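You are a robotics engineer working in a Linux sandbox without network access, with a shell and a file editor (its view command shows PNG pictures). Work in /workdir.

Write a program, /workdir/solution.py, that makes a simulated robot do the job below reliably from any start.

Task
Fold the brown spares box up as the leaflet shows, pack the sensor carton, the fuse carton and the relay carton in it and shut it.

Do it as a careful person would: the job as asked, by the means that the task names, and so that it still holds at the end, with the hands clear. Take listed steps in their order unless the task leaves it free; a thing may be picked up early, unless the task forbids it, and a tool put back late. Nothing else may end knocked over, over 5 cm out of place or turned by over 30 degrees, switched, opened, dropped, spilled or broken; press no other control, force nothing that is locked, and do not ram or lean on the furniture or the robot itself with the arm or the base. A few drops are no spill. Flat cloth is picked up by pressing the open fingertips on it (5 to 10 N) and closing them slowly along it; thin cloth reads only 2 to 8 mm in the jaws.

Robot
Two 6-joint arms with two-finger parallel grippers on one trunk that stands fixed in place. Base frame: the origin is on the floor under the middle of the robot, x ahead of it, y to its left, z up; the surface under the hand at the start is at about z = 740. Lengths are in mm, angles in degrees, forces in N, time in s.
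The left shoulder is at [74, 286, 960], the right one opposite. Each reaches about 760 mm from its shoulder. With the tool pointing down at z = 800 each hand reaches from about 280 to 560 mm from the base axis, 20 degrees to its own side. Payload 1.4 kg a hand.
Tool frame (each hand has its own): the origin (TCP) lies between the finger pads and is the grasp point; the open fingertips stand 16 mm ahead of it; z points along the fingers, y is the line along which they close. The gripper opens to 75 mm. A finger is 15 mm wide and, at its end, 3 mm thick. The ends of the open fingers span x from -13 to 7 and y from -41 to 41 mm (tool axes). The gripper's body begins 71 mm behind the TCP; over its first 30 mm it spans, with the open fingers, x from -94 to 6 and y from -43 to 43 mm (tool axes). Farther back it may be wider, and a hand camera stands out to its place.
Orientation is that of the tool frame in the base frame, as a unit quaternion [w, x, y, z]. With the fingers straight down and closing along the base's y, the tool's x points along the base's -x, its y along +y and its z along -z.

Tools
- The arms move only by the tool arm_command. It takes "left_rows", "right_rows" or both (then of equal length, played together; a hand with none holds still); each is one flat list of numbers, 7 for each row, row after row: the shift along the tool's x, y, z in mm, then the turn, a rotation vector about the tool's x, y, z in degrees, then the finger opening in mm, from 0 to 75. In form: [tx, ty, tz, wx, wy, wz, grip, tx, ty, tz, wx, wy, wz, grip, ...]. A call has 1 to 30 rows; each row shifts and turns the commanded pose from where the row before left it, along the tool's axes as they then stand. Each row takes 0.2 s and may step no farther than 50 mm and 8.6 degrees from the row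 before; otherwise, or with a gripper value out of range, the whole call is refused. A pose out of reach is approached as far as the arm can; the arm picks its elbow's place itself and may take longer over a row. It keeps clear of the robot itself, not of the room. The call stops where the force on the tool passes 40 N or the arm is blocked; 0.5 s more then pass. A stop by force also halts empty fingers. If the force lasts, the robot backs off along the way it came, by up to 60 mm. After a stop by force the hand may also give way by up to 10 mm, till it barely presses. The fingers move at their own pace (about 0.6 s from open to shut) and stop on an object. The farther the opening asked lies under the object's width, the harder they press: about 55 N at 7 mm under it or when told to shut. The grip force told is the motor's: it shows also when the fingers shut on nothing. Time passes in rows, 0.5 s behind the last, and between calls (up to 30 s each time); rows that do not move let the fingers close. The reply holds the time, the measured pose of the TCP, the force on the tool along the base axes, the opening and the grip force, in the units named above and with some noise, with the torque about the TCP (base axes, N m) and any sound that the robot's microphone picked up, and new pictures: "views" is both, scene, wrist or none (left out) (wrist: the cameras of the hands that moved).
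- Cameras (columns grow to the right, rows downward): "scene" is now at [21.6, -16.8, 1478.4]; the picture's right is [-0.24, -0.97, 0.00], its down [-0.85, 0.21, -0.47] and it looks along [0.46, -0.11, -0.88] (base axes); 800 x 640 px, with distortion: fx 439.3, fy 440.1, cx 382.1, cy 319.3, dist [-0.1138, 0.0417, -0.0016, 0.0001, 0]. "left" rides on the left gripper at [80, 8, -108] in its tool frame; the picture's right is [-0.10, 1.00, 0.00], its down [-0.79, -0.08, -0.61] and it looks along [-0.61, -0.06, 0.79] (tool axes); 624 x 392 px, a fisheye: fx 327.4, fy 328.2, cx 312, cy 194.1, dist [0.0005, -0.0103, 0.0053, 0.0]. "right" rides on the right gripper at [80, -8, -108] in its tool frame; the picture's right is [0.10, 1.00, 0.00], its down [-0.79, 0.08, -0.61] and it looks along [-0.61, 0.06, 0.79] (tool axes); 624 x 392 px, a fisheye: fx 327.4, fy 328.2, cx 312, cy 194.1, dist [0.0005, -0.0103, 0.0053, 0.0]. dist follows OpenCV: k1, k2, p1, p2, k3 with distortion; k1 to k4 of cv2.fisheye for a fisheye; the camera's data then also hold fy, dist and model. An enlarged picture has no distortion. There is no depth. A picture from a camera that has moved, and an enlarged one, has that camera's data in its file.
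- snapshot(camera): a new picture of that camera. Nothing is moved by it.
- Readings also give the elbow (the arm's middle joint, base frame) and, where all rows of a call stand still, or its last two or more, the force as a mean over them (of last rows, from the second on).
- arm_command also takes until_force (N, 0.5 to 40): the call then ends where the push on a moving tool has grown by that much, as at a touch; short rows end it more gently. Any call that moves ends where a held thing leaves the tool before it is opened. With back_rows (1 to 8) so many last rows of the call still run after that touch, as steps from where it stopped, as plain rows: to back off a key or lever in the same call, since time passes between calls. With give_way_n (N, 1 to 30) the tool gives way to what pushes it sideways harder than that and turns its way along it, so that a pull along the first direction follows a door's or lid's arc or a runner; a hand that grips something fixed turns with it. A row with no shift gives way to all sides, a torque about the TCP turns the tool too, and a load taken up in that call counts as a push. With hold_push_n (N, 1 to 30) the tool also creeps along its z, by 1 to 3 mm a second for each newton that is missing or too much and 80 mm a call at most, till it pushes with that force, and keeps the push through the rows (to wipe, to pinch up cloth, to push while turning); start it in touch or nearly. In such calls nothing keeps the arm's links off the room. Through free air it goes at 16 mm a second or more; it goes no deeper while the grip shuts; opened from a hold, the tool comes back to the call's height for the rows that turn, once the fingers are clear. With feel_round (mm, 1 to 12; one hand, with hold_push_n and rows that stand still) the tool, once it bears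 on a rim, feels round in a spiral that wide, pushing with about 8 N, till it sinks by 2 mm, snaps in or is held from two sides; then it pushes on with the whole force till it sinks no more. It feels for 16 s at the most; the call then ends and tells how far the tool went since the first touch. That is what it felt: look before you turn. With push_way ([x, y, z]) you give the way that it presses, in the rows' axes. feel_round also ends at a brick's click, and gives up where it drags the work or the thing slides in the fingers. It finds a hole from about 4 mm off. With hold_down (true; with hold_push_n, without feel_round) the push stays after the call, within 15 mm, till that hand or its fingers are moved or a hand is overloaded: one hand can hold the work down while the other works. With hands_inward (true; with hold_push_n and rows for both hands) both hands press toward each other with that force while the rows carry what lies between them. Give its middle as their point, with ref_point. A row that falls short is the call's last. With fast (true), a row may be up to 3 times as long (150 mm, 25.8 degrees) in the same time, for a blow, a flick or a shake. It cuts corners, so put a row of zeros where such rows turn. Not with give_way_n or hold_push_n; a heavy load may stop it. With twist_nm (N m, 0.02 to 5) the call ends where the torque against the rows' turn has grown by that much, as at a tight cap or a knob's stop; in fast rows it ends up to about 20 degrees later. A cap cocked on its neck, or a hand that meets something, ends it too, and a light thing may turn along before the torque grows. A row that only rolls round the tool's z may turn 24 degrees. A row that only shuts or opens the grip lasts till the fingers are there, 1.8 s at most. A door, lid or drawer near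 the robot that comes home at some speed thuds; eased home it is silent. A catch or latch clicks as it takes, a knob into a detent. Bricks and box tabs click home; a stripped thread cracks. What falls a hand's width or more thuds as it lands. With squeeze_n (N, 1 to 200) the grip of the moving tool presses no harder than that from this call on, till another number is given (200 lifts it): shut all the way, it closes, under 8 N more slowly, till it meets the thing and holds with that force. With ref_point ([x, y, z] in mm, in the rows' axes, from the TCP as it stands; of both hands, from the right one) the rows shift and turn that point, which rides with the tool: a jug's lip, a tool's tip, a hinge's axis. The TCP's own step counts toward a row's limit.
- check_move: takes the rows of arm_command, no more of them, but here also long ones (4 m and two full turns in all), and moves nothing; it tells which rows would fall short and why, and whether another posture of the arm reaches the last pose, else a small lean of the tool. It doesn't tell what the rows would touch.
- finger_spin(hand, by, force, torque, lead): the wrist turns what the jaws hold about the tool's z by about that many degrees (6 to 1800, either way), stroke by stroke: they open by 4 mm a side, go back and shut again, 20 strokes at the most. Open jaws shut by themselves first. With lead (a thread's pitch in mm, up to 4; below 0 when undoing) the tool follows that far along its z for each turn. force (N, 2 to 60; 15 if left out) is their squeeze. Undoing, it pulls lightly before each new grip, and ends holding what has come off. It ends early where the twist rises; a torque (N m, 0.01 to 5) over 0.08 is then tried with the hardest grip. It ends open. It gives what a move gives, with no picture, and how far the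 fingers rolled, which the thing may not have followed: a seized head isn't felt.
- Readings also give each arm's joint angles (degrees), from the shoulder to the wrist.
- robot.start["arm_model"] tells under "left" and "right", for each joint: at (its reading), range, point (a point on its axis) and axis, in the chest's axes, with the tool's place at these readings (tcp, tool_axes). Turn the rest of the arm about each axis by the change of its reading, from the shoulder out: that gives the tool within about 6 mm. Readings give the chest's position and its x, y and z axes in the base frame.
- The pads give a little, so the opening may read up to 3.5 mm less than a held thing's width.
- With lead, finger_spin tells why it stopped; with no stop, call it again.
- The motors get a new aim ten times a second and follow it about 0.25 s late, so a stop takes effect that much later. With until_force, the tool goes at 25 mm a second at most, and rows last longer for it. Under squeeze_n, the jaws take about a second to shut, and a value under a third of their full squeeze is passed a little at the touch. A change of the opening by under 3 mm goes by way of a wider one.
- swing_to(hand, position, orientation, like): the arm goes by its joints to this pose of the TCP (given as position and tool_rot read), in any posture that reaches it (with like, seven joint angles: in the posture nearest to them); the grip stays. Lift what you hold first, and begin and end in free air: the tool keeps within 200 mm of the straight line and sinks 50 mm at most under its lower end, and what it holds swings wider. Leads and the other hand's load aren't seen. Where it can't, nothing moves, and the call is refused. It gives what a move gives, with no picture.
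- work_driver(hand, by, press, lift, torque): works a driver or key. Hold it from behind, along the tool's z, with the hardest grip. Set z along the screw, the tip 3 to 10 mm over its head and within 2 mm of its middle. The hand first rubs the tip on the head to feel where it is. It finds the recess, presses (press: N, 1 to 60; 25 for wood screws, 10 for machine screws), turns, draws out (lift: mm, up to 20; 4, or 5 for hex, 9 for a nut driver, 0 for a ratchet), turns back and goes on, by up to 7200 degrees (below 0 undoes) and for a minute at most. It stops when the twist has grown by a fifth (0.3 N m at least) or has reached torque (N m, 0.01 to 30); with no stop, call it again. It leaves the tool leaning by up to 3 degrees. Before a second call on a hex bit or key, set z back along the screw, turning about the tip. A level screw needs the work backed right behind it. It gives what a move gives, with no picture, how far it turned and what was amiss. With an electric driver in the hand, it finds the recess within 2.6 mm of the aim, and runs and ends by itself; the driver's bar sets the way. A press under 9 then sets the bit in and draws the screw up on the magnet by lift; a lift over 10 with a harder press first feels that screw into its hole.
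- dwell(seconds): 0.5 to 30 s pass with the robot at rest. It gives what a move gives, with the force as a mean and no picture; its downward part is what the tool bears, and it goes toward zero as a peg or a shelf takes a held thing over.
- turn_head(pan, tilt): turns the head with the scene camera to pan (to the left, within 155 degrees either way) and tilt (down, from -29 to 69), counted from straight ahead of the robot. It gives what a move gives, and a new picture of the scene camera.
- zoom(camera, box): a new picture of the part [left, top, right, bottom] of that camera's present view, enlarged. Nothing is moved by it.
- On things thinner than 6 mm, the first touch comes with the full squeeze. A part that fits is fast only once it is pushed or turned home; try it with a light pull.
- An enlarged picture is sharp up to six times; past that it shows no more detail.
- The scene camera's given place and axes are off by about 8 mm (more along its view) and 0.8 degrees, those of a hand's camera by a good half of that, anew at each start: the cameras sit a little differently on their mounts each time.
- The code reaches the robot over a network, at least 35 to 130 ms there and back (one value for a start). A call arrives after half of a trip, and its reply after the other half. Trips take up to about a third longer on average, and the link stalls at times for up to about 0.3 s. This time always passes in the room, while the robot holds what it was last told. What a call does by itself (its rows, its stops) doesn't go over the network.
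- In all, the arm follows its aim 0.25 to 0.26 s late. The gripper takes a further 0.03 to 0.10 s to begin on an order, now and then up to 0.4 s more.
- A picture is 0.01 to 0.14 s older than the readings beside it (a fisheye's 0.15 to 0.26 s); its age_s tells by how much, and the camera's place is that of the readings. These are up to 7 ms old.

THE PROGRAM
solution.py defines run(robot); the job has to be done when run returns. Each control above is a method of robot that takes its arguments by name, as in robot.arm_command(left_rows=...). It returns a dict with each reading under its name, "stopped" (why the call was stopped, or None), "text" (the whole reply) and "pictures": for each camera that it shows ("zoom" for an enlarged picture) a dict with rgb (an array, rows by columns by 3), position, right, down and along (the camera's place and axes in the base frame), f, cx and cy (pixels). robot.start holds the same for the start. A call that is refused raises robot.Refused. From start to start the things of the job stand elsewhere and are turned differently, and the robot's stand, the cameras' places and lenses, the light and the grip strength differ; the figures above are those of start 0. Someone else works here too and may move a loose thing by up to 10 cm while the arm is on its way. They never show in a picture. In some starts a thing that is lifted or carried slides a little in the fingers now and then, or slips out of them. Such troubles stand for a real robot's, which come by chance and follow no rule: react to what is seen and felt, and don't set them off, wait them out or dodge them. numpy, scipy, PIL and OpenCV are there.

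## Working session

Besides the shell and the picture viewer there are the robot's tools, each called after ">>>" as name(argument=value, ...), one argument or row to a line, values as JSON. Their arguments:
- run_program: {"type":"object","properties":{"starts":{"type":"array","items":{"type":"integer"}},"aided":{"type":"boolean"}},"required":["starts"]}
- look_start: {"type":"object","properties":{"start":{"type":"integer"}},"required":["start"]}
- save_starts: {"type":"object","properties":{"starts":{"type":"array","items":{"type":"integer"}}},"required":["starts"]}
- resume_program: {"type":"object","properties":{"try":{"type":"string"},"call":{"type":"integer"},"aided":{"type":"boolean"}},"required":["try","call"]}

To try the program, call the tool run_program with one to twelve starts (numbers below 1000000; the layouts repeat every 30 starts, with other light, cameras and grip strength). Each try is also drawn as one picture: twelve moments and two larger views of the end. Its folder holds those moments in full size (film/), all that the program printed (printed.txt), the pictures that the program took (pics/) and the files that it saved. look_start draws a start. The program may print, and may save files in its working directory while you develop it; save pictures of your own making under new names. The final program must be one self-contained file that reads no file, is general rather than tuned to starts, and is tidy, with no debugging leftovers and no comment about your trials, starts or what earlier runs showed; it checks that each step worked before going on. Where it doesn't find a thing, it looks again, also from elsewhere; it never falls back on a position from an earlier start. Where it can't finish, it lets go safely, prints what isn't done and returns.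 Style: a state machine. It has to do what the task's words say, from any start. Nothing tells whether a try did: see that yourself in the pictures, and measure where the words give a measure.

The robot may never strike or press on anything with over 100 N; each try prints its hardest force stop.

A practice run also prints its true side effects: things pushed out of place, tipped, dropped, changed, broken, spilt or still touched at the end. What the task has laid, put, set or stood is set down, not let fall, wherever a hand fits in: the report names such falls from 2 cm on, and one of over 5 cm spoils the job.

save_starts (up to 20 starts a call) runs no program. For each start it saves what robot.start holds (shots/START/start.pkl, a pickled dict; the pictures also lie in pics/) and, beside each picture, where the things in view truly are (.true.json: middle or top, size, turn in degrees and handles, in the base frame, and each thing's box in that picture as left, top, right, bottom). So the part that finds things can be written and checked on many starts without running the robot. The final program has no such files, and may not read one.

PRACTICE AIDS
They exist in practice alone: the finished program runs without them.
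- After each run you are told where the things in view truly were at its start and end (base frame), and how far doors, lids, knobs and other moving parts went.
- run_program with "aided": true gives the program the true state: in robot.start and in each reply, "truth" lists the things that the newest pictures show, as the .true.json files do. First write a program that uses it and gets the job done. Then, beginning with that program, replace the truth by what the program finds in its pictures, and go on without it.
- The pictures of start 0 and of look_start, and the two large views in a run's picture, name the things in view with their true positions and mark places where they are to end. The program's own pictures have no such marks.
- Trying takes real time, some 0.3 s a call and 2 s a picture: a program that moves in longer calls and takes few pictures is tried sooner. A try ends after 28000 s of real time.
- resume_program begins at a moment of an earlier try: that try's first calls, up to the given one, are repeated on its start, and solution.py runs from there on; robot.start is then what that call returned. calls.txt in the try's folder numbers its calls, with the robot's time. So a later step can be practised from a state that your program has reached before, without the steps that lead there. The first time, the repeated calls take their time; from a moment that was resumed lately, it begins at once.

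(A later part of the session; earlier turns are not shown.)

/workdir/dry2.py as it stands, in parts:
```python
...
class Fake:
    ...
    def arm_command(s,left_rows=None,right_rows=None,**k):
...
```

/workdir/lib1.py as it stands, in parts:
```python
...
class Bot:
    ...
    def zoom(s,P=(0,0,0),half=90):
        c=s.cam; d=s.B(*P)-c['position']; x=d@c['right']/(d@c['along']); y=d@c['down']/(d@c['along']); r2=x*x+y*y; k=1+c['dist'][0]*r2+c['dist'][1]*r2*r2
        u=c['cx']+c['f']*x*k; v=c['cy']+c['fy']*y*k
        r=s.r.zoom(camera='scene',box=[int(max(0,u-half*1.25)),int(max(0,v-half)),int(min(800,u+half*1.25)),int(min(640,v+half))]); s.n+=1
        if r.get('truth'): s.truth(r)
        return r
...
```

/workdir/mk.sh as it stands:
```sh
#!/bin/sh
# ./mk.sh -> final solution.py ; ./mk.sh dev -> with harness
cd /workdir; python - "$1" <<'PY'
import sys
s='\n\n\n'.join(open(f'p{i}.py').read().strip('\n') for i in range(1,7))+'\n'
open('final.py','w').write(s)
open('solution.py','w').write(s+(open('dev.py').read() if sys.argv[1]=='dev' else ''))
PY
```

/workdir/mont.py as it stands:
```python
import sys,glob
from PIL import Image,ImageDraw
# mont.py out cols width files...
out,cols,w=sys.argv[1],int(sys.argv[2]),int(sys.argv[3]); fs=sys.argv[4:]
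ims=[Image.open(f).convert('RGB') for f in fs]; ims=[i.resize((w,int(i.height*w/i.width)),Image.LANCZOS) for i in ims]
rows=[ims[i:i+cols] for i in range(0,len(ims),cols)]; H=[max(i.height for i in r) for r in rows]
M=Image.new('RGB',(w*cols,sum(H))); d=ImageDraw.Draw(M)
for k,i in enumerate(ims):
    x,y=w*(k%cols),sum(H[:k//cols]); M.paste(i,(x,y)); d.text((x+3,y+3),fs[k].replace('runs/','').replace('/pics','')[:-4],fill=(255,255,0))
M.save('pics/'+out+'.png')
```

View /workdir/pics/a.png

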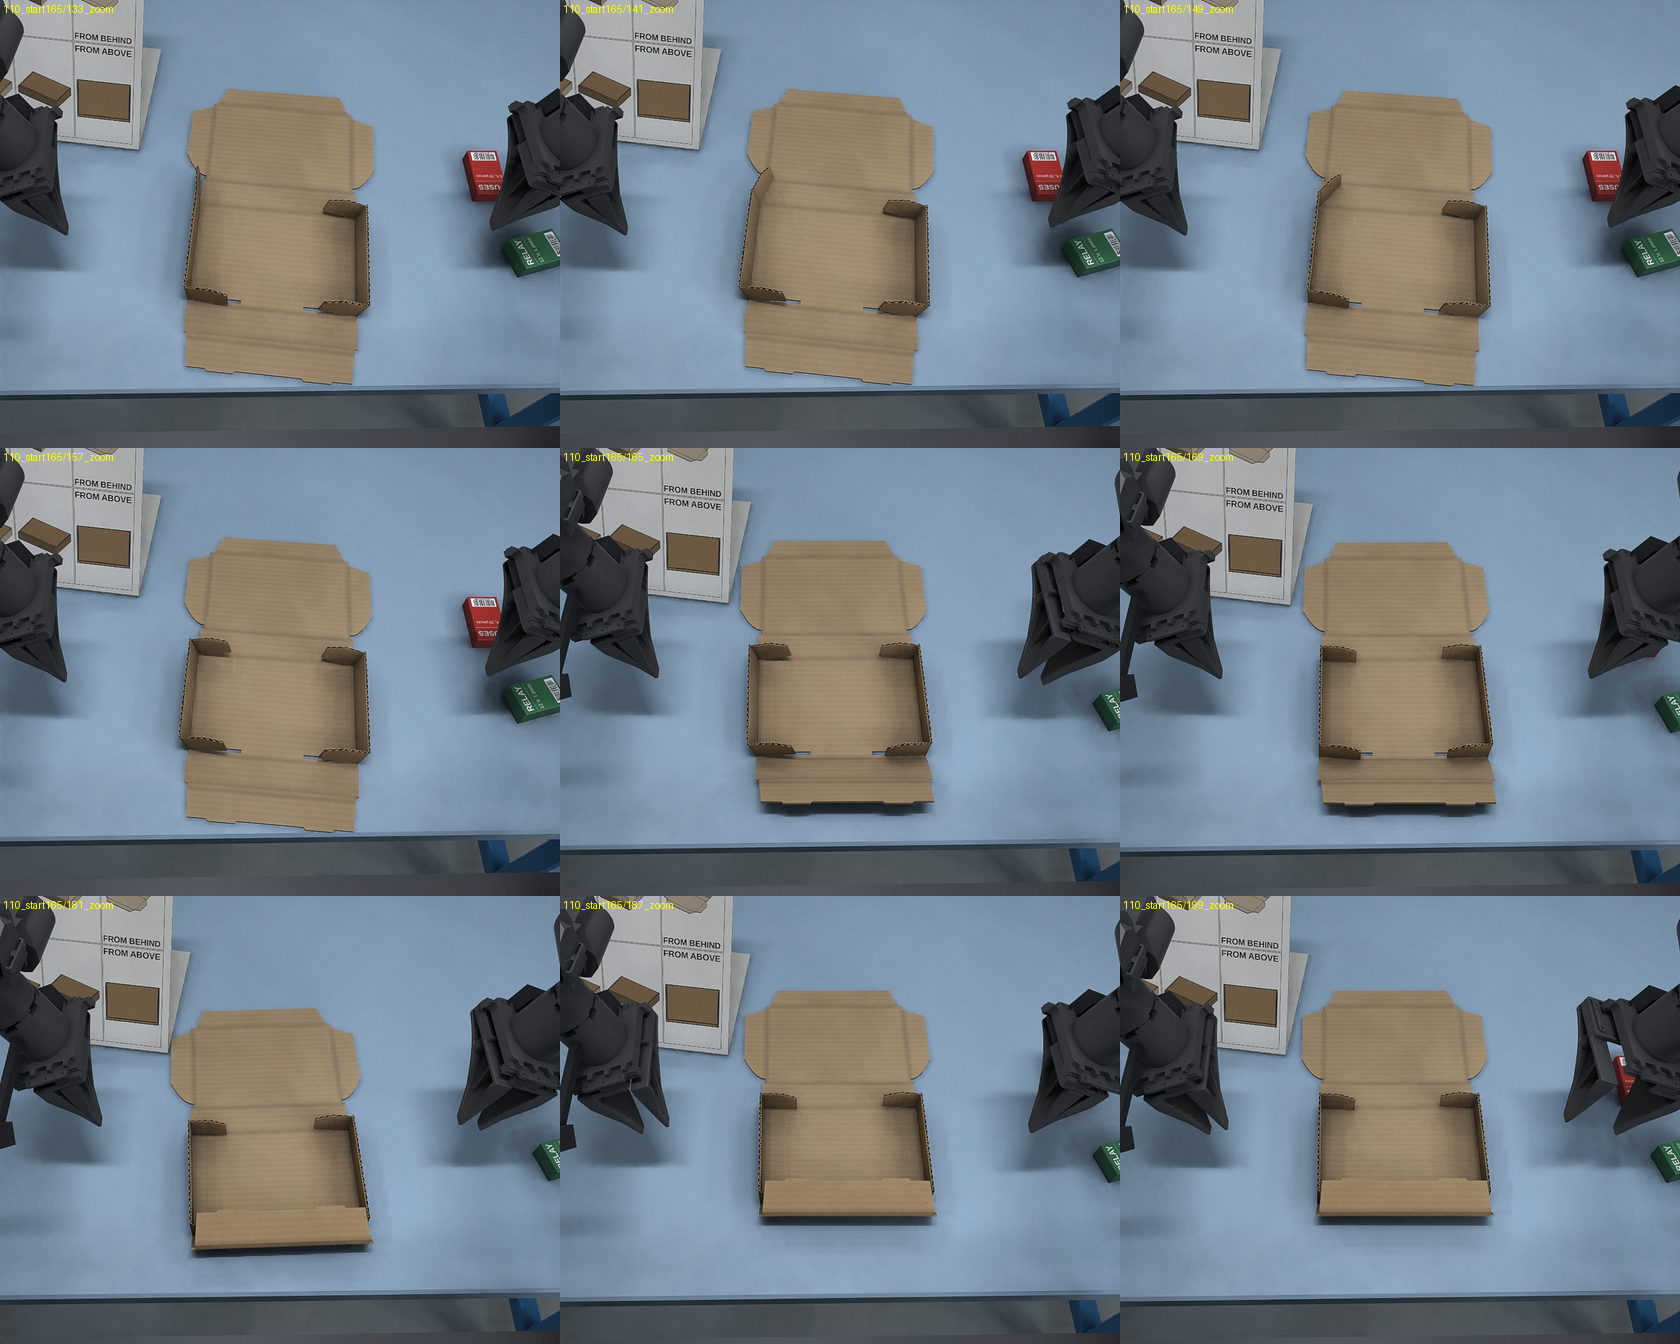

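```bash
cd /workdir && cat dev.py && cat lg.py && cat p2.py
```

```text
# ---- development harness (not part of the final program)
import pickle as _pk, os as _os, json as _js, traceback as _tb
np.set_printoptions(precision=1,suppress=True,linewidth=200)
_KEYS={'FW':'front','WT':'top','IW':'inner','BW':'back','L':'lid','LF':'flap'}
for _n,_s in(('R',1),('L',-1)): _KEYS.update({_n+'S':('side',_s),_n+'FE':('ear',_s,-1),_n+'BE':('ear',_s,1),_n+'LW':('wing',_s)})
_CFG=_js.load(open('/workdir/cfg.json'))
def _log(*a): print(*a,file=open('log.txt','a'))
class _Spy:
    def __init__(s,r): s.r=r; s.start=r.start; s.Refused=r.Refused; s.n=0; s.ang={}; s.said={}; s.place=None; s.t=r.start.get('t',0); s.cart={}; s.job=None; s.see(r.start)
    def see(s,r):
        for t in r.get('truth') or []:
            n=t['name'].replace('brown spares box','').strip()
            if n=='': s.place=np.array([*t['centre'][:2],wrap(t['yaw']+90)]); s.tilt=t['tilt']
            elif 'now' in t: s.ang[''.join(w[0] for w in n.split()).upper()]=t['now']
            elif 'carton' in n: s.cart[n[0]]=[int(x) for x in(*t['centre'],wrap(t['yaw']+90,180),t['tilt'])]
    def news(s):
        o=[f'{k}={v:.0f}' for k,v in s.ang.items() if abs(v-s.said.get(k,0))>1.9]+[f'{k}{v}' for k,v in s.cart.items() if v!=s.said.get(k)]
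        s.said.update({k:v for k,v in s.ang.items() if abs(v-s.said.get(k,0))>1.9}); s.said.update(s.cart)
        if s.place is not None and str((s.place,s.tilt))!=s.said.get('p'): s.said['p']=str((s.place,s.tilt)); o.append(f'box{s.place.astype(int)} tilt{s.tilt}')
        return ' '.join(o)
    def __getattr__(s,name):
        def call(**k):
            if name=='arm_command' and s.job and s.job.state.name in _CFG.get('watch',{}) and 'views' not in k: k['views']=_CFG['watch'][s.job.state.name]
            s.n+=1; r=getattr(s.r,name)(**k); s.t=r.get('t',s.t); s.see(r); o=''
            if name=='arm_command' and s.job:
                B=np.linalg.inv(s.job.box.frame)
                for a in s.job.hands.arms.values():
                    if a.name+'_rows' in k:
                        p=a.true_pose(r)[:3,3]; o+=f" {a.name[0]}{apply(B,p).round().astype(int)} e{(B[:3,:3]@(p-a.way.tip)).round().astype(int)} F{(B[:3,:3]@r[a.name+'_force']).round().astype(int)} {'a%.0f '%np.degrees(np.arcsin((B@a.true_pose(r))[1,2])) if s.job.state.name=='SHUT' else ''}g{r[a.name+'_grip_width']:.0f}/{r[a.name+'_gripper_force']:.0f}"
                o+=''.join(' !'+l[:200] for l in r['text'].split('\n') if l and not l.startswith(('t:','left_','right_','chest','head','stops so','left joints','right joints')))
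            _log(f'  .{s.n} {name[:4]} t{s.t:.0f}',' '.join(o.split()),s.news()); return r
        return call
def run(robot):
    spy=_Spy(robot)
    if robot.start.get('t',1)>0:
        spy.n,start,d=_pk.load(open(_CFG['resume'],'rb')); spy.start=start; job=Job(spy)
        job.state=State[d['state']]; job.tries=Counter({(k[0],State[k[1][6:]]) if isinstance(k,tuple) and str(k[1]).startswith('State.') else k:v for k,v in d['tries'].items()})
        vars(job).update(d['job']); job.pending=d['pending'] and (d['pending'][0],d['pending'][1] and Box(d['pending'][1]))
        vars(job.hands).update(d['hands']); vars(job.scene).update(d['scene']); job.scene.box=Box(d['box'])
        for k,v in d['views'].items(): setattr(job.scene,k,View(*v))
        for k,a in job.hands.arms.items(): vars(a).update(d['arms'][k]); a.way=Way(*a.way)
        exec(_CFG.get('patch',''))
    else: job=Job(spy)
    spy.job=job; step=job.step; measure=job.scene.measure; attempt=job.attempt; cal=job.scene.calibrate; recover=job.recover
    def _measure(guesses,hinges):
        ok=measure(guesses,hinges); b=job.box
        _log(' look',ok,f'{job.scene.view.agreement(b):.2f}',b.place.round(),'' if spy.place is None else (b.place-spy.place).round(),*[f'{k}={b[v]:.0f}/{spy.ang.get(k,-1):.0f}' for k,v in _KEYS.items() if v in (hinges or {})])
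        _pk.dump(([dict(g) for g in guesses],hinges,job.scene.view.camera,dict(b),spy.ang,spy.place),open(f'look_{spy.n:03d}.pkl','wb')); return ok
    def _attempt(a,l): _log('==',job.state.name,a,job.tries[a],f't{spy.t:.0f} ck{spy.ck}'); return attempt(a,l)
    def _cal(r):
        m=cal(r); _log(' cal',m,*[(a.joint_error,a.base_error) for a in job.hands.arms.values()]); return m
    def _recover(): _log('!! TROUBLE',_tb.format_exc().strip().split('\n')[-1][:250]); return recover()
    def _step():
        sc=job.scene; spy.ck=spy.n
        if sc.overview and _CFG.get('ck',1):
            d=dict(state=job.state.name,tries={(k[0],str(k[1])) if isinstance(k,tuple) and isinstance(k[1],State) else k:v for k,v in job.tries.items()},
              job={k:v for k,v in vars(job).items() if k not in('hands','scene','state','tries','pending') and not callable(v)},pending=job.pending and (job.pending[0],job.pending[1] and dict(job.pending[1])),
              hands={k:({a:b for a,b in v.items() if a!='pictures'} if k=='reply' else v) for k,v in vars(job.hands).items() if k not in('robot','arms')},box=dict(sc.box),
              scene={k:v for k,v in vars(sc).items() if k not in('robot','hands','box','overview','view') and not callable(v)},views={k:({**getattr(sc,k).lens,'rgb':np.uint8(getattr(sc,k).lens['rgb'])},getattr(sc,k).camera) for k in('overview','view')},
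              arms={k:{**vars(a),'way':tuple(a.way)} for k,a in job.hands.arms.items()})
            st={**spy.start,'pictures':{k:v for k,v in spy.start['pictures'].items() if k!='scene'}}
            if not _os.path.exists(f'ck_{spy.n}.pkl'): _pk.dump((spy.n,st,d),open(f'ck_{spy.n}.pkl','wb'))
        if job.state.name in _CFG.get('stop',[]) or spy.t>_CFG.get('tmax',1e9): raise GiveUp
        step()
    job.step=_step; job.scene.measure=_measure; job.attempt=_attempt; job.scene.calibrate=_cal; job.recover=_recover
    job.run()
    if job.state is State.DONE:
        a=dict(spy.ang); spy.dwell(seconds=30); spy.snapshot(camera='scene'); print('creep',*[f'{k} {a.get(k)}>{spy.ang.get(k)}' for k in('BW','L','LF')])
    print(job.state.name,f't{spy.t:.0f}',{str(k).replace("'",''):v for k,v in job.tries.items() if v>1})
import sys,re
# lg.py run_start            -> outline ; lg.py run_start from to -> calls
r,s=sys.argv[1].split('_'); L=open(f'runs/{int(r):03d}_start{s}/log.txt').read().split('\n')
def short(l): return re.sub(r"<State\.(\w+):[^>]*>",r'\1',l).replace('arm_ ','').replace("'",'').replace('<run_path>.Trouble: ','').replace('[ ','[').replace('  ',' ').replace('. ',' ').replace('.]',']').replace(' tilt0','').replace('out of reach, approached as far as the arm can','OOR').replace('the force on the tool passed its limit at','').replace('(the readings are from after the stop); the commanded pose is now the measured one','')[:230]
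if len(sys.argv)==2:
    for l in L:
        if l.startswith('=='): print('\n'+short(l).split(' ',2)[2],end=' ')
        elif l.startswith(' look'): print('|',short(l)[6:].replace('True ',''),end=' ')
        elif l.startswith('!!'): print(short(l)[:90],end=' ')
else:
    a,b=map(int,sys.argv[2:4]); n=0
    for l in L:
        m=re.match(r'  \.(\d+)',l); n=int(m[1]) if m else n
        if a<=n<=b and not re.match(r'  \.\d+ (zoom|snap) t\d+\s*$',l): print(short(l))
# -------------------------------------------------------------------- arms

TIP = 16.0
WRIST_TO_TIP = np.array([44.0, 0.0, 166.3 + TIP])
UPPER_ARM, FOREARM, WRIST = np.array([0, 0, 264.0]), np.array([245, 0, 60.0]), 74.0
JOINT_LOW = np.array([-145, -85, 24, -86, -86, -115])
JOINT_HIGH = np.array([145, 115, 172, 86, 86, 115])
JOINT_STIFFNESS = np.array([85, 85, 90, 25, 22, 10])
JOINT_FRICTION = np.array([0.4, 1.0, 0.85, 0.9, 0.85, 0.85])
JOINT_DROOP = np.array([0, 0.2, 0, 0.2, 0, 0])
MAX_JOINT_LEAD, MAX_TOOL_LEAD = 9.0, 128.0
# The hand's outermost corners, from the fingertips.
HAND_CORNERS = np.array([(x, y * side, z) for side in SIDES
                         for x, y, z in ((86, 14, -138), (-94, 43, -88), (6, 43, -88), (0, 24, 0))])
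BODY_SLACK, HOLDING = 12.0, 6.0

# A way point: the middle of the fingertips, the tool's axes, the opening, and
# the force that the fingertips are to exert there.
Way = namedtuple('Way', 'tip axes grip push', defaults=(0, (0, 0, 0)))
STILL = Way(None, None, None, None)
# A hand sways for a while after a move, and its camera with it.
SETTLE = [STILL] * 12
Row = namedtuple('Row', 'numbers way')


def pointing(face, lean=0, toward=None):
    """Tool axes with the fingers down and the gripper's body toward heading
    `face`; the fingertips lean by `lean` toward heading `toward`."""
    toward = face if toward is None else toward
    return turn(heading(toward - 90), lean) @ turn(Z, face) @ np.diag([-1.0, 1, -1])


def touching(point, axes, grip, spot, push=(0, 0, 0)):
    """The way point that brings `spot` of the hand (tool axes) to `point`."""
    return Way(np.asarray(point, float) - axes @ spot, axes, grip, push)


def mirror(way, side):
    """A way point of the right hand, as the hand on `side` would do it."""
    if side == RIGHT:
        return way
    flip = np.diag([-1.0, 1, 1])
    return Way(None if way.tip is None else flip @ way.tip,
               None if way.axes is None else flip @ way.axes @ np.diag([1.0, -1, 1]),
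               way.grip, None if way.push is None else flip @ way.push)


def carried(way, transform):
    """The way point after the frame it is given in has been moved."""
    rotation = transform[:3, :3]
    return Way(None if way.tip is None else apply(transform, way.tip),
               None if way.axes is None else rotation @ way.axes,
               way.grip, None if way.push is None else rotation @ way.push)


def body_gap(pose):
    """How far a hand at this pose stays ahead of the robot's own body."""
    x, _, z = apply(pose, HAND_CORNERS).T
    return (x - np.interp(z, [900, 1020], [185, 140])).min()


class Arm:
    """One arm: its kinematics, its calibration and the pose it was last given."""

    def __init__(self, side, reply):
        self.name = 'right' if side == RIGHT else 'left'
        self.shoulder = np.array([60.0, -300.0 * side, 960.0])
        self.joint_error, self.base_error = np.zeros(6), np.zeros(3)
        self.given_mount = np.linalg.inv(self.reading(reply)) @ camera_frame(reply['pictures'][self.name])
        self.mount = self.given_mount
        self.way = Way(None, None, reply[self.name + '_grip_width'])
        self.restart(reply)

    def reading(self, reply):
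        """The frame of the fingertips as the motors tell it."""
        w, *vector = reply[self.name + '_tool_rot']
        size = np.linalg.norm(vector)
        axes = turn(np.array(vector) / size, 2 * np.degrees(np.arctan2(size, w)))
        return frame(axes, reply[self.name + '_position'] + TIP * axes[:, 2])

    def true_pose(self, reply):
        pose = self.forward(self.inverse(self.reading(reply)) + self.joint_error)[0]
        pose[:3, 3] += self.base_error
        return pose

    def restart(self, reply):
        """Take up the plan from where the arm has come to rest."""
        self.aim = self.reading(reply)
        self.drift = np.zeros(6)
        self.settle(reply)

    def settle(self, reply):
        pose = self.true_pose(reply)
        self.way = Way(pose[:3, 3], pose[:3, :3], self.way.grip, np.zeros(3))
        self.joints = self.inverse(self.reading(reply))

    def forward(self, joints):
        """The fingertips' frame, and its shift (mm) and turn per radian of each joint."""
        links = (20 * X, UPPER_ARM, FOREARM, WRIST * X, 0 * X, 0 * X)
        axes, point, pivots = np.eye(3), self.shoulder, []
        for axis, angle, link in zip((Z, Y, Y, Y, Z, X), joints - [0, 0, 90, 0, 0, 0], links):
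            pivots.append((axes @ axis, point))
            axes = axes @ turn(axis, angle)
            point = point + axes @ link
        axes = axes @ turn(Y, 90)
        tip = point + axes @ WRIST_TO_TIP
        turns, points = map(np.array, zip(*pivots))
        return frame(axes, tip), np.hstack([np.cross(turns, tip - points), turns]).T

    def inverse(self, pose):
        wrist = pose[:3, 3] - pose[:3, :3] @ WRIST_TO_TIP - self.shoulder
        yaw = np.arctan2(wrist[1], wrist[0])
        hand = turn(Z, -np.degrees(yaw)) @ pose[:3, :3] @ turn(Y, -90)
        pitch = np.pi / 2 - np.arctan2(hand[0, 0], -hand[2, 0])
        swing, roll = np.arcsin(hand[1, 0]), np.arctan2(-hand[1, 2], hand[1, 1])
        out = np.hypot(*wrist[:2]) - 20 - WRIST * np.cos(pitch)
        up = wrist[2] + WRIST * np.sin(pitch)
        upper, fore, reach = UPPER_ARM[2], np.linalg.norm(FOREARM), np.hypot(out, up)

        def corner(a, b, opposite):
            return np.arccos(np.clip((a * a + b * b - opposite ** 2) / (2 * a * b), -1, 1))

        lift = np.arctan2(out, up) - corner(upper, reach, fore)
        elbow = np.pi + np.arctan2(FOREARM[2], FOREARM[0]) - corner(upper, fore, reach)
        return np.degrees([yaw, lift, elbow, pitch + np.pi / 2 - lift - elbow, swing, roll])

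    def joints_for(self, tip, axes):
        """The readings that put the fingertips truly there, or None if out of reach."""
        joints = self.inverse(frame(axes, tip - self.base_error)) - self.joint_error
        if (joints < JOINT_LOW).any() or (joints > JOINT_HIGH).any():
            return None
        return joints if body_gap(self.forward(joints)[0]) > -BODY_SLACK else None

    def nearest_joints(self, tip, axes, most=60):
        """Like joints_for, but the tool leans by up to `most` to get there."""
        across = np.cross(tip - self.shoulder, Z)
        across /= np.linalg.norm(across)
        for lean in sorted(range(-most, most + 1), key=abs):
            joints = self.joints_for(tip, turn(across, lean) @ axes)
            if joints is not None:
                return joints
        return None

    def resolve(self, way):
        """Fill in what a way point leaves as it is."""
        return Way(*(old if new is None else new for old, new in zip(self.way, way)))

    def aim_for(self, way):
        """The pose to command so that the soft joints reach `way` and exert its push."""
        joints = self.nearest_joints(way.tip, way.axes)
        if joints is None:
            raise Trouble(f'the {self.name} hand cannot reach {np.round(way.tip)}')
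        self.drift = np.clip(self.drift + (joints - self.joints) / 0.12, -1, 1)
        self.way, self.joints = way, joints
        lever = self.forward(joints)[1][:3]
        lead = lever.T @ way.push / 1000 / JOINT_STIFFNESS
        excess = max(1, np.linalg.norm(lever @ lead) / MAX_TOOL_LEAD,
                     np.degrees(np.abs(lead).max()) / MAX_JOINT_LEAD)
        joints = joints + np.degrees(lead) / excess + JOINT_FRICTION * self.drift - JOINT_DROOP
        pose = self.forward(np.clip(joints, JOINT_LOW - 2, JOINT_HIGH + 2))[0]
        return frame(origin=max(0, -body_gap(pose)) * X) @ pose

    def step_to(self, pose):
        """The shift of the TCP (base axes) and the turn (tool axes) from the last aim."""
        shift = apply(pose, -TIP * Z) - apply(self.aim, -TIP * Z)
        return shift, turn_vector(self.aim[:3, :3].T @ pose[:3, :3])

    def rows_needed(self, pose):
        shift, rotation = self.step_to(pose)
        return 1 + int(max(np.linalg.norm(shift) / 49.5, np.linalg.norm(rotation) / 8.5))

    def rows_to(self, pose, count):
        shift, rotation = self.step_to(pose)
        axes, self.aim = self.aim[:3, :3], pose
        return [Row([*(axes @ turn(rotation, row / count)).T @ shift / count,
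                     *rotation / count, np.clip(self.way.grip, 0, 75)], self.way) for row in range(count)]


class Hands:
    """Moves both arms along way points."""

    ROW_SHIFT, ROW_TURN, ROW_PUSH, ROWS_PER_CALL = 25.0, 6.0, 8.0, 30

    def __init__(self, robot):
        self.robot, self.reply = robot, robot.start
        self.arms = {side: Arm(side, robot.start) for side in SIDES}
        self.clicks = 0
        self.laden = None
        self.fell_short = False
        self.astray = set()

    def plan(self, paths):
        rows = {side: [] for side in paths}
        for index in range(max(map(len, paths.values()))):
            legs, count = {}, 1
            for side, path in paths.items():
                start = self.arms[side].way
                end = self.arms[side].resolve(path[min(index, len(path) - 1)])
                rotation = turn_vector(start.axes.T @ end.axes)
                legs[side] = start, end, rotation
                count = max(count, np.linalg.norm(end.tip - start.tip) / self.ROW_SHIFT,
                            np.linalg.norm(rotation) / self.ROW_TURN,
                            np.linalg.norm(end.push - start.push) / self.ROW_PUSH)
            for part in span(0, count, 1) / count:
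                aims = {side: self.arms[side].aim_for(Way(
                    start.tip + (end.tip - start.tip) * part, start.axes @ turn(rotation, part),
                    start.grip + (end.grip - start.grip) * part,
                    start.push + (end.push - start.push) * part))
                    for side, (start, end, rotation) in legs.items()}
                needed = max(self.arms[side].rows_needed(aim) for side, aim in aims.items())
                for side, aim in aims.items():
                    rows[side] += self.arms[side].rows_to(aim, needed)
        return rows

    def follow(self, paths, work=np.eye(4), retries=2, **options):
        """Play each hand's way points, given in the frame `work`, side by side. Where a
        jolt stops a hand that is pressing or bending card, the rest is tried again."""
        paths = {side: [carried(way, work) for way in path] for side, path in paths.items() if path}
        paths = {**{side: [STILL] for side, arm in self.arms.items() if arm.way.push.any()}, **paths}
        before = {side: dict(vars(self.arms[side])) for side in paths}
        try:
            rows = self.plan(paths)
        except Trouble:
            for side in paths:
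                vars(self.arms[side]).update(before[side])
            raise
        total = max(map(len, rows.values()))
        for first in range(0, total, self.ROWS_PER_CALL):
            last = first + self.ROWS_PER_CALL
            stop = self.send({side: rows[side][first:last] for side in rows}, options if last >= total else {})
            if not stop:
                continue
            where = re.search(r'row (\d+)', stop)
            if where and retries:
                rest = {side: [row.way for row in rows[side][first + int(where[1]) - 1:]] for side in rows}
                pressing = any(np.linalg.norm(path[0].push) > 8 for path in rest.values() if path)
                if ('the force' in stop and pressing and retries > 1) or ('held thing left' in stop and not self.laden):
                    return self.follow(rest, retries=retries - 1, **options)
            raise Trouble(stop)
        if self.fell_short:
            raise Trouble('a hand fell short of its way')
        return None

    def send(self, rows, options):
        """Play these rows; returns why they were stopped, if they were."""
        lists = {self.arms[side].name + '_rows': np.ravel([row.numbers for row in rows[side]]).tolist()
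                 for side in rows}
        try:
            self.reply = self.robot.arm_command(**lists, **options)
        except self.robot.Refused as refusal:
            stop = str(refusal)
        else:
            self.clicks += (self.reply.get('heard') or '').count('click')
            for side in rows:
                if f'{self.arms[side].name} hand out of reach' in self.reply['text']:
                    self.fell_short = True
                    self.astray.add(side)
            stop = self.reply['stopped']
        if stop:
            self.astray.update(SIDES)
            for arm in self.arms.values():
                arm.restart(self.reply)
        return stop

    def player(self, work, side=RIGHT):
        """A function that plays paths written for the right hand leading and the
        left one helping; with side LEFT it plays their mirror image."""
        def play(lead=(), helper=(), **options):
            self.follow({side: [mirror(way, side) for way in lead],
                         -side: [mirror(way, side) for way in helper]}, work, **options)
        return play

    def both(self, path, work, **options):
        """The right hand follows the path and the left one its mirror image."""
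        self.player(work)(path, [mirror(way, LEFT) for way in path], **options)

    def wait(self, seconds):
        self.reply = self.robot.dwell(seconds=seconds)

    def height(self, side, spot=(0, 0, 0)):
        """How far above the table a spot of the hand (tool axes) has come to rest."""
        return apply(self.arms[side].true_pose(self.reply), spot)[2] - TABLE

    def correct_height(self, side, surface):
        """Where a pressing fingertip reads well below the surface, correct the readings and say so."""
        error = surface - self.height(side)
        if error > 4:
            self.arms[side].base_error = self.arms[side].base_error + error * Z
        return error > 4

    def opening(self, side):
        return self.reply[self.arms[side].name + '_grip_width']

    def squeeze(self, side):
        return self.reply[self.arms[side].name + '_gripper_force']

    def resume_aims(self):
        """After rows that were cut short, an arm's commanded pose is known only roughly.
        In free air, give it its aim outright."""
        while self.astray:
            arm = self.arms[self.astray.pop()]
            rotation = np.radians(turn_vector(arm.aim[:3, :3]))
            half = np.linalg.norm(rotation) / 2
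            try:
                self.reply = self.robot.swing_to(
                    hand=arm.name, position=apply(arm.aim, -TIP * Z).tolist(),
                    orientation=np.r_[np.cos(half), rotation * np.sin(half) / (2 * half)].tolist(),
                    like=self.reply[arm.name + '_joint angles'])
            except self.robot.Refused:
                arm.restart(self.reply)

    def let_go(self):
        """Set down what is carried, stop pushing, open the fingers and draw them clear."""
        self.fell_short = False
        if self.laden:
            tip, axes, grip, _ = self.arms[self.laden].way
            side, self.laden = self.laden, None
            if self.squeeze(side) > HOLDING:
                self.follow({side: [Way((*tip[:2], z), axes, grip) for z in span(tip[2], TABLE, 6)]})
        paths = {}
        for side, arm in self.arms.items():
            tip, axes, grip, _ = arm.way
            wide, back = min(75, grip + 20), tip - 40 * axes[:, 2]
            paths[side] = [Way(tip, axes, grip), Way(tip, axes, wide), STILL, Way(back, axes, wide),
                           Way((*back[:2], np.clip(back[2], TABLE + 110, TABLE + 220)), axes, wide)]
        self.follow(paths)
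        self.resume_aims()
```

```bash
cd /workdir && echo '{"stop":["CREASE_BACK"],"tmax":520,"watch":{},"ck":1}' > cfg.json && ./mk.sh dev
```

```text
(no output)
```

>>> run_program(
  starts=[165],
  aided=true,
)

```text
start 165: the program ran to its end; ended at 398 s after 129 calls; force stops 0; side effects: none; picture: runs/111_start165/film.png
truly, at the start (base frame, mm): brown spares box middle [402.0, -108.0, 741.0], turned -97.0 degrees; sensor carton middle [477.0, 306.0, 752.0], turned 137.0 degrees; brown spares box inside top [403.0, -108.0, 743.0], turned -97.0 degrees; fuse carton middle [332.0, -350.0, 750.0], turned 82.0 degrees; relay carton middle [401.0, -439.0, 753.0], turned 15.0 degrees; brown spares box left front ear middle [325.0, 23.0, 741.0], turned to 0.0 degrees (shut 90.0, open 0.0); brown spares box inner wall middle [268.0, -91.0, 741.0], turned to 0.0 degrees (shut 90.0, open 0.0); brown spares box wall top middle [289.0, -94.0, 741.0], turned to -0.0 degrees (shut 90.0, open 0.0); brown spares box left side middle [416.0, 12.0, 741.0], turned to 0.0 degrees (shut 90.0, open 0.0); brown spares box front wall middle [312.0, -97.0, 741.0], turned to -0.0 degrees (shut 90.0, open 0.0); brown spares box right front ear middle [296.0, -216.0, 741.0], turned to 0.0 degrees (shut 90.0, open 0.0); brown spares box right side middle [387.0, -227.0, 741.0], turned to 0.0 degrees (shut 90.0, open 0.0); brown spares box right back ear middle [477.0, -238.0, 741.0], turned to 0.0 degrees (shut 90.0, open 0.0); brown spares box left back ear middle [506.0, 1.0, 741.0], turned to 0.0 degrees (shut 90.0, open 0.0); brown spares box back wall middle [492.0, -118.0, 741.0], turned to -0.0 degrees (shut 90.0, open 0.0); brown spares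 box right lid wing middle [566.0, -239.0, 741.0], turned to 0.0 degrees (shut 90.0, open 0.0)
truly, at the end (base frame, mm): brown spares box middle [417.0, -96.0, 742.0], turned -94.0 degrees; sensor carton middle [367.0, 322.0, 752.0], turned 89.0 degrees; brown spares box inside top [419.0, -96.0, 743.0], turned -94.0 degrees; fuse carton middle [521.0, -406.0, 750.0], turned 89.0 degrees; relay carton middle [401.0, -439.0, 753.0], turned 15.0 degrees; brown spares box right side middle [410.0, -197.0, 761.0], turned to 91.7 degrees (shut 90.0, open 0.0); brown spares box left side middle [424.0, 5.0, 761.0], turned to 90.8 degrees (shut 90.0, open 0.0); brown spares box left front ear middle [354.0, -14.0, 760.0], turned to 89.5 degrees (shut 90.0, open 0.0); brown spares box right front ear middle [344.0, -169.0, 760.0], turned to 89.5 degrees (shut 90.0, open 0.0); brown spares box right back ear middle [481.0, -180.0, 760.0], turned to 85.9 degrees (shut 90.0, open 0.0); brown spares box left back ear middle [491.0, -22.0, 760.0], turned to 90.0 degrees (shut 90.0, open 0.0); brown spares box wall top middle [349.0, -92.0, 780.0], turned to 89.7 degrees (shut 90.0, open 0.0); brown spares box inner wall middle [353.0, -92.0, 761.0], turned to 89.2 degrees (shut 90.0, open 0.0); brown spares box right lid wing middle [588.0, -219.0, 742.0], turned to 1.2 degrees (shut 90.0, open 0.0); brown spares box front wall middle [346.0, -91.0, 761.0], turned to 89.2 degrees (shut 90.0, open 0.0); brown spares box back wall middle [508.0, -103.0, 742.0], turned to -0.0 degrees (shut 90.0, open 0.0)
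truly, parts that move: brown spares box left front ear turns from 90 (shut) to 0 (open) degrees: 0 at the start, -56.9 to 157.4 on the way, 89.5 at the end; brown spares box inner wall turns from 90 (shut) to 0 (open) degrees: 0 at the start, 0 to 109 on the way, 89.2 at the end; brown spares box wall top turns from 90 (shut) to 0 (open) degrees: -0 at the start, -0 to 98.1 on the way, 89.7 at the end; brown spares box left side turns from 90 (shut) to 0 (open) degrees: 0 at the start, -0.1 to 154.4 on the way, 90.8 at the end; brown spares box front wall turns from 90 (shut) to 0 (open) degrees: -0 at the start, -0.1 to 90.9 on the way, 89.2 at the end; brown spares box right front ear turns from 90 (shut) to 0 (open) degrees: 0 at the start, -73.2 to 164.4 on the way, 89.5 at the end; brown spares box right side turns from 90 (shut) to 0 (open) degrees: 0 at the start, -0.1 to 158.9 on the way, 91.7 at the end; brown spares box right back ear turns from 90 (shut) to 0 (open) degrees: 0 at the start, -73.2 to 159.2 on the way, 85.9 at the end
Not done: creasing the back wall; folding the lid's wings; folding the lid's flap; raising the back wall and the lid; packing the cartons; shutting the lid
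CREASE_BACK t398 {'clear': 2, 'crease by edge': 2, '(ears, -1)': 2}
```

```bash
cd /workdir; python lg.py 111_165; echo; grep cal runs/111_start165/log.txt; python lg.py 111_165 82 129
```

```text
survey 0 t0 ck0 
clear 0 t16 ck8 
clear 1 t52 ck14 
slide 0 t86 ck36 | 0.97 [404 -82 -2] [-4 4 0] 
calibrate 0 t97 ck41 | 0.97 [404 -82 -2] [-4 4 0] 
crease by edge 0 t109 ck45 | 0.97 [404 -82 -2] [-4 3 0] 
crease by edge 1 t130 ck50 | 0.97 [407 -92 -2] [-4 3 0] 
crease from below 0 t155 ck57 | 0.97 [412 -86 -6] [-4 3 0] 
(side, 1) 0 t170 ck65 | 0.97 [411 -86 -6] [-5 3 0] RS=92/92 RFE=-39/-38 RBE=-38/-38 
(side, -1) 0 t198 ck71 | 0.97 [411 -86 -6] [-4 3 0] LS=89/89 LFE=-29/-29 LBE=-29/-29 
(ears, 1) 0 t228 ck81 | 0.97 [410 -87 -6] [-5 3 0] RS=78/78 RFE=89/90 RBE=87/88 
(ears, -1) 0 t267 ck89 | 0.97 [410 -86 -6] [-4 3 0] LS=81/80 LFE=84/86 LBE=4/4 
(ears, -1) 1 t306 ck99 | 0.97 [410 -86 -6] [-4 3 0] LS=79/78 LFE=85/86 LBE=90/90 
crease front 0 t327 ck108 | 0.98 [415 -87 -3] [-4 3 1] FW=31/30 RS=90/90 RFE=87/89 RBE=88/86 LS=79/78 LFE=82/85 LBE=92/90 
square 0 t351 ck115 | 0.98 [417 -90 -3] [-5 4 0] RS=92/92 LS=89/89 
roll 0 t360 ck116 | 0.98 [413 -93 -4] [-4 3 0] FW=88/89 WT=0/90 IW=57/89 
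 cal 1 (array([-0.6, -0.3, -0.5,  1.2,  0.3,  2.4]), array([ 3.1,  4.4, -3. ])) (array([ 0.8,  0.3,  0.2,  4.7,  2.6, -0.3]), array([ 8.9, -4.4, -0.6]))
== CALIBRATE calibrate 0 t97 ck41
 cal 2 (array([-0.6, -0.4, -0.1,  1.5,  0.3,  2.8]), array([ 1.8,  4.3, -3.7])) (array([ 0.4,  0. ,  0.3,  5. ,  2.3, -0.5]), array([10.2, -4.3, -2.2]))
 .82 t234 r[136 63 82] e[1 3 2] F[1 -5 1] g0/42 l[-32 17 -3] e[3 -3 -6] F[-3 1 21] g0/44 
 .83 t240 r[89 55 26] e[1 8 0] F[-2 5 0] g0/42 l[-32 17 -3] e[3 -3 -6] F[-2 2 20] g0/44 RS=82 RBE=159 box[415 -90 -6]
 .84 t242 r[89 54 26] e[1 8 0] F[-2 6 -1] g0/42 l[-32 17 -3] e[3 -3 -6] F[-3 2 20] g0/45 
 .85 t245 r[79 100 65] e[2 5 0] F[0 1 -1] g0/43 l[-32 17 -3] e[3 -3 -6] F[-2 2 21] g0/44 RBE=88
 .86 t251 r[138 -91 11] e[49 -51 -14] F[0 3 -2] g0/42 l[-32 17 -3] e[3 -3 -6] F[-1 2 21] g0/45 RFE=-33
 .87 t258 r[88 -44 24] e[-1 -4 -1] F[-1 -1 -2] g0/42 l[-31 17 -3] e[4 -3 -6] F[-1 1 20] g0/44 RFE=164 RS=78
 .88 t260 r[78 -82 67] e[-1 6 2] F[1 0 -2] g0/42 l[-31 17 -3] e[4 -3 -6] F[-3 0 20] g0/44 RFE=90
 .89 t265 r[132 0 90] e[2 0 0] F[2 -5 0] g0/42 l[-28 22 75] e[7 2 2] F[0 0 -2] g0/45 
 .90 t267 r[226 4 110] e[6 2 0] F[-1 -6 -1] g0/42 l[-214 -44 107] e[-1 -1 -3] F[1 5 -1] g0/45 RLW=1
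 look True 0.97 [410 -87 -6] [-5 3 0] RS=78/78 RFE=89/90 RBE=87/88
== FOLD_EARS (ears, -1) 0 t267 ck89
 .92 t273 r[36 18 -1] e[1 -2 -4] F[1 -2 22] g0/42 l[-136 61 82] e[-1 1 2] F[-3 -6 -1] g0/44 
 .93 t279 r[36 17 -1] e[1 -3 -4] F[2 -1 22] g0/42 l[-101 65 20] e[-13 18 -6] F[2 9 -1] g0/45 LS=98 LBE=4 box[413 -90 -6]
 .94 t281 r[36 17 -1] e[1 -3 -4] F[2 -1 22] g0/42 l[-101 59 19] e[-13 13 -7] F[2 7 -1] g0/44 
 .95 t284 r[36 17 -1] e[1 -3 -4] F[3 -1 24] g0/42 l[-79 108 75] e[-2 13 9] F[-5 -7 3] g0/44 LS=91
 .96 t290 r[36 17 -1] e[1 -3 -4] F[2 -1 22] g0/42 l[-129 -93 14] e[-40 -52 -11] F[-1 0 1] g0/45 LFE=-16 LS=89
 .97 t296 r[36 17 -1] e[1 -3 -4] F[1 0 22] g0/42 l[-88 -48 22] e[1 -8 -3] F[2 0 -1] g0/44 LFE=157 LS=80 box[414 -90 -6]
 .98 t299 r[36 17 -1] e[1 -3 -4] F[2 0 22] g0/42 l[-78 -84 62] e[1 4 -3] F[-1 1 -3] g0/44 LFE=86
 .99 t304 r[34 26 73] e[-1 6 0] F[0 -1 -2] g0/43 l[-129 -1 93] e[1 -1 3] F[-4 -7 -1] g0/45 RS=80 box[414 -89 -6]
 .100 t306 r[223 5 109] e[3 2 -1] F[-1 -5 -2] g0/42 l[-216 -42 106] e[-2 0 -4] F[2 6 -1] g0/45 
 look True 0.97 [410 -86 -6] [-4 3 0] LS=81/80 LFE=84/86 LBE=4/4
== FOLD_EARS (ears, -1) 1 t306 ck99
 .102 t311 r[35 17 -1] e[0 -3 -4] F[2 1 19] g0/43 l[-136 59 81] e[-1 -1 1] F[-3 -8 -1] g0/44 
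 .103 t318 r[35 17 -1] e[0 -3 -4] F[1 1 20] g0/42 l[-89 51 21] e[1 5 -5] F[5 8 -1] g0/45 RBE=86 LBE=162
 .104 t319 r[35 17 -1] e[0 -3 -4] F[1 1 22] g0/42 l[-89 51 21] e[1 5 -5] F[5 8 -1] g0/44 
 .105 t322 r[35 17 -1] e[0 -3 -4] F[2 0 21] g0/42 l[-78 100 73] e[0 5 7] F[-4 -9 0] g0/45 LS=78 LBE=90
 .106 t324 r[33 26 74] e[-2 6 1] F[0 -1 -1] g0/42 l[-134 -5 85] e[-4 -5 -5] F[5 8 0] g0/44 
 .107 t327 r[224 5 110] e[3 2 0] F[-1 -3 -1] g0/42 l[-218 -44 105] e[-5 -1 -5] F[0 5 -1] g0/44 
 look True 0.97 [410 -86 -6] [-4 3 0] LS=79/78 LFE=85/86 LBE=90/90
== CREASE_FRONT crease front 0 t327 ck108
 .109 t333 r[103 17 18] e[1 -1 0] F[0 1 3] g2/58 l[-13 -102 1] e[2 -5 -2] F[-2 0 25] g0/45 RS=91 box[414 -92 -7]
 .110 t339 r[101 -41 87] e[-1 0 -1] F[-3 6 -4] g2/58 l[-13 -103 1] e[2 -6 -2] F[-4 0 25] g0/44 FW=60 RS=88 box[379 -88 -7] tilt60
 .111 t343 l[-139 -118 86] e[1 2 -4] F[1 0 -2] g0/45 FW=57 box[380 -89 -7] tilt60
 .112 t346 r[103 25 21] e[1 7 3] F[1 -5 1] g2/58 FW=30 box[422 -91 -6] tilt2
 .113 t348 r[93 31 86] e[0 5 -2] F[1 0 -1] g30/0 box[419 -90 -4]
 .114 t351 r[198 -2 107] e[5 1 -3] F[2 5 -1] g30/0 l[-214 -43 109] e[-2 1 -1] F[0 -5 0] g0/45 
 look True 0.98 [415 -87 -3] [-4 3 1] FW=31/30 RS=90/90 RFE=87/89 RBE=88/86 LS=79/78 LFE=82/85 LBE=92/90
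== ROLL_FRONT square 0 t351 ck115
 .116 t359 r[129 -20 78] e[4 5 -2] F[-1 -1 -3] g0/42 l[-126 -24 75] e[-1 1 -5] F[0 1 -3] g0/45 LS=89 RS=92 box[422 -94 -3]
 .117 t360 r[216 -6 110] e[5 6 0] F[-1 -5 0] g0/42 l[-214 -37 106] e[1 0 -4] F[2 6 -1] g0/44 
 look True 0.98 [417 -90 -3] [-5 4 0] RS=92/92 LS=89/89
== ROLL_FRONT roll 0 t360 ck116
 .119 t366 r[40 -167 16] e[5 -1 -2] F[0 0 2] g0/42 l[-34 10 -3] e[1 -2 -6] F[-3 2 21] g0/45 
 .120 t373 r[40 -76 64] e[5 -3 -1] F[2 -6 0] g0/42 l[-34 9 -4] e[1 -3 -7] F[-2 3 22] g0/44 LFE=89 IW=5 WT=6 FW=82
 .121 t377 r[39 -62 34] e[4 1 -9] F[0 0 8] g49/1 l[-33 10 -4] e[2 -2 -7] F[-2 2 22] g0/45 LFE=96 IW=11 WT=93 FW=91 RFE=96 box[423 -94 -3]
 .122 t381 r[39 -62 4] e[4 5 -10] F[0 0 8] g27/3 l[-33 11 -1] e[2 -1 -4] F[-4 -1 15] g0/44 LFE=92 IW=55 WT=98 RFE=92 box[420 -95 -4]
 .123 t383 r[38 -63 4] e[3 5 -6] F[-2 6 6] g24/11 l[-33 11 -1] e[2 -1 -4] F[-3 -1 16] g0/45 LFE=89 IW=59 FW=88 RFE=90
 .124 t385 r[40 -67 5] e[5 1 -6] F[-2 1 -3] g9/58 l[-31 10 -1] e[4 -2 -4] F[-2 0 16] g0/45 IW=109 WT=71 box[419 -96 -4]
 .125 t389 l[-68 -69 37] e[0 -3 -4] F[-4 2 23] g0/44 IW=107 WT=73 box[417 -96 -4] tilt1
 .126 t392 r[36 -62 93] e[1 6 2] F[1 0 -2] g26/0 l[-68 -68 37] e[0 -2 -4] F[-2 0 23] g0/44 !heard: click, click IW=89 WT=90 box[417 -96 -4]
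 .127 t394 l[-65 -61 94] e[3 5 3] F[0 1 -1] g0/44 
 .128 t398 r[213 -16 110] e[4 0 0] F[-2 -6 0] g26/0 l[-219 -38 108] e[0 -1 -2] F[1 -7 0] g0/44 
 look True 0.98 [413 -93 -4] [-4 3 0] FW=88/89 WT=0/90 IW=57/89
```

```bash
cd /workdir && cat p1.py > solution.py && cat >> solution.py <<'EOF'

from scipy.spatial.transform import Rotation as _R
def show(r):
    o=[]
    for t in r.get('truth') or []:
        n=t['name'].replace('brown spares box','').strip()
        if n=='': o.append(f"box{t['centre']} {t['yaw']} tilt{t['tilt']}")
        elif 'now' in t: o.append(''.join(w[0] for w in n.split()).upper()+f"={t['now']:.0f}")
    print(r.get('t'),*[(r.get(h+'_position'),r.get(h+'_force'),r.get(h+'_grip_width')) for h in('right','left')],r.get('heard'),*o)
def run(robot):
    r=robot.start; show(r)
    show(robot.zoom(camera='scene',box=[300,200,500,360])); robot.snapshot(camera='left'); robot.snapshot(camera='right')
    r=robot.arm_command(right_rows=[x for g in (0,9,14,20,26,26,26) for x in (0,0,0,0,0,0,g)],views='both'); show(r)
    w,*v=r['right_tool_rot']; d=_R.from_quat([*v,w]).as_matrix().T@np.array([0,0,20.])
    r=robot.arm_command(right_rows=[*map(float,d),0,0,0,26]*4,views='both'); show(r)
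EOF
```

```text
(no output)
```

>>> resume_program(
  try="110_start165",
  call=139,
  aided=true,
)

```text
start 165: the program ran to its end; ended at 441 s after 5 calls; force stops 0; side effects: spares box inner is still touched; spares box left side is still touched; picture: runs/112_start165/film.png
truly, at the start (base frame, mm): brown spares box middle [402.0, -108.0, 741.0], turned -97.0 degrees; sensor carton middle [477.0, 306.0, 752.0], turned 137.0 degrees; brown spares box inside top [403.0, -108.0, 743.0], turned -97.0 degrees; fuse carton middle [332.0, -350.0, 750.0], turned 82.0 degrees; relay carton middle [401.0, -439.0, 753.0], turned 15.0 degrees; brown spares box left front ear middle [325.0, 23.0, 741.0], turned to 0.0 degrees (shut 90.0, open 0.0); brown spares box inner wall middle [268.0, -91.0, 741.0], turned to 0.0 degrees (shut 90.0, open 0.0); brown spares box wall top middle [289.0, -94.0, 741.0], turned to -0.0 degrees (shut 90.0, open 0.0); brown spares box left side middle [416.0, 12.0, 741.0], turned to 0.0 degrees (shut 90.0, open 0.0); brown spares box front wall middle [312.0, -97.0, 741.0], turned to -0.0 degrees (shut 90.0, open 0.0); brown spares box right front ear middle [296.0, -216.0, 741.0], turned to 0.0 degrees (shut 90.0, open 0.0); brown spares box right side middle [387.0, -227.0, 741.0], turned to 0.0 degrees (shut 90.0, open 0.0); brown spares box right back ear middle [477.0, -238.0, 741.0], turned to 0.0 degrees (shut 90.0, open 0.0); brown spares box left back ear middle [506.0, 1.0, 741.0], turned to 0.0 degrees (shut 90.0, open 0.0); brown spares box back wall middle [492.0, -118.0, 741.0], turned to -0.0 degrees (shut 90.0, open 0.0); brown spares box right lid wing middle [566.0, -239.0, 741.0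], turned to 0.0 degrees (shut 90.0, open 0.0)
truly, at the end (base frame, mm): brown spares box middle [400.0, -80.0, 742.0], turned -90.0 degrees; sensor carton middle [369.0, 322.0, 752.0], turned 88.0 degrees; brown spares box inside top [402.0, -80.0, 744.0], turned -90.0 degrees; relay carton middle [401.0, -439.0, 753.0], turned 15.0 degrees; brown spares box left front ear middle [332.0, -2.0, 761.0], turned to 89.5 degrees (shut 90.0, open 0.0); brown spares box left side middle [400.0, 22.0, 761.0], turned to 87.6 degrees (shut 90.0, open 0.0); brown spares box wall top middle [332.0, -80.0, 781.0], turned to 70.0 degrees (shut 90.0, open 0.0); brown spares box inner wall middle [336.0, -80.0, 764.0], turned to 107.7 degrees (shut 90.0, open 0.0); brown spares box front wall middle [328.0, -80.0, 761.0], turned to 89.7 degrees (shut 90.0, open 0.0); brown spares box right side middle [400.0, -181.0, 762.0], turned to 91.8 degrees (shut 90.0, open 0.0); brown spares box left back ear middle [468.0, 1.0, 762.0], turned to 91.3 degrees (shut 90.0, open 0.0); brown spares box right back ear middle [471.0, -159.0, 761.0], turned to 83.6 degrees (shut 90.0, open 0.0); brown spares box back wall middle [491.0, -80.0, 743.0], turned to -0.6 degrees (shut 90.0, open 0.0); brown spares box left lid wing middle [579.0, 31.0, 742.0], turned to 1.2 degrees (shut 90.0, open 0.0); brown spares box lid middle [577.0, -80.0, 742.0], turned to -0.1 degrees (shut 90.0, open 0.0); brown spares box right lid wing middle [579.0, -191.0, 743.0], turned to 1.2 degrees (shut 90.0, open 0.0)
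truly, parts that move: brown spares box left front ear turns from 90 (shut) to 0 (open) degrees: 0 at the start, -73.1 to 158.1 on the way, 89.5 at the end; brown spares box inner wall turns from 90 (shut) to 0 (open) degrees: 0 at the start, 0 to 109.2 on the way, 107.7 at the end; brown spares box wall top turns from 90 (shut) to 0 (open) degrees: -0 at the start, -0 to 98.1 on the way, 70 at the end; brown spares box left side turns from 90 (shut) to 0 (open) degrees: 0 at the start, -0.1 to 158.9 on the way, 87.6 at the end; brown spares box front wall turns from 90 (shut) to 0 (open) degrees: -0 at the start, -0 to 90.6 on the way, 89.7 at the end; brown spares box right front ear turns from 90 (shut) to 0 (open) degrees: 0 at the start, -74.2 to 164 on the way, 89.5 at the end; brown spares box right side turns from 90 (shut) to 0 (open) degrees: 0 at the start, -0.1 to 159.2 on the way, 91.8 at the end; brown spares box right back ear turns from 90 (shut) to 0 (open) degrees: 0 at the start, -74.1 to 155 on the way, 83.6 at the end
437.4 ([336.3, -123.9, 762.7], [1.3, 1.1, -3.2], 8.4) ([337.9, -10.9, 779.5], [2.7, -0.8, 12.2], 0.0) None box[403.0, -86.0, 742.0] -90.0 tilt0 LFE=90 RFE=90 FW=90 IW=108 WT=73 LS=90 RS=92 LBE=91 RBE=84 BW=0 LLW=1
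None (None, None, None) (None, None, None) None box[403.0, -86.0, 742.0] -90.0 tilt0 LFE=90 RFE=90 FW=90 IW=108 WT=73 LS=90 RS=92 LBE=91 RBE=84 BW=0 LLW=1
439.9 ([336.5, -123.8, 762.9], [2.1, 0.8, -2.6], 26.4) ([334.9, -7.9, 775.2], [1.0, -0.2, 12.3], 0.0) None box[400.0, -80.0, 742.0] -90.0 tilt0 LFE=90 RFE=90 IW=108 FW=90 WT=70 LS=88 RS=92 LBE=91 RBE=84 BW=-1 LLW=1 L=-0
441.4 ([340.4, -122.2, 841.1], [-0.3, -1.4, -1.9], 26.4) ([334.8, -7.9, 775.1], [1.4, -0.9, 11.3], 0.0) None box[400.0, -80.0, 742.0] -90.0 tilt0 LFE=90 LS=88 WT=70 IW=108 FW=90 RS=92 LBE=91 RBE=84 BW=-1 LLW=1 L=-0 RLW=1
```

```bash
cd /workdir && ./mk.sh && ls runs/112_start165/pics/ && python mont.py a 2 700 $(ls runs/112_start165/pics/*.png | head -4)
```

```text
179_zoom.json
179_zoom.png
180_left.json
180_left.png
181_right.json
181_right.png
182_right.json
182_right.png
182_scene.json
182_scene.png
183_right.json
183_right.png
183_scene.json
183_scene.png
```

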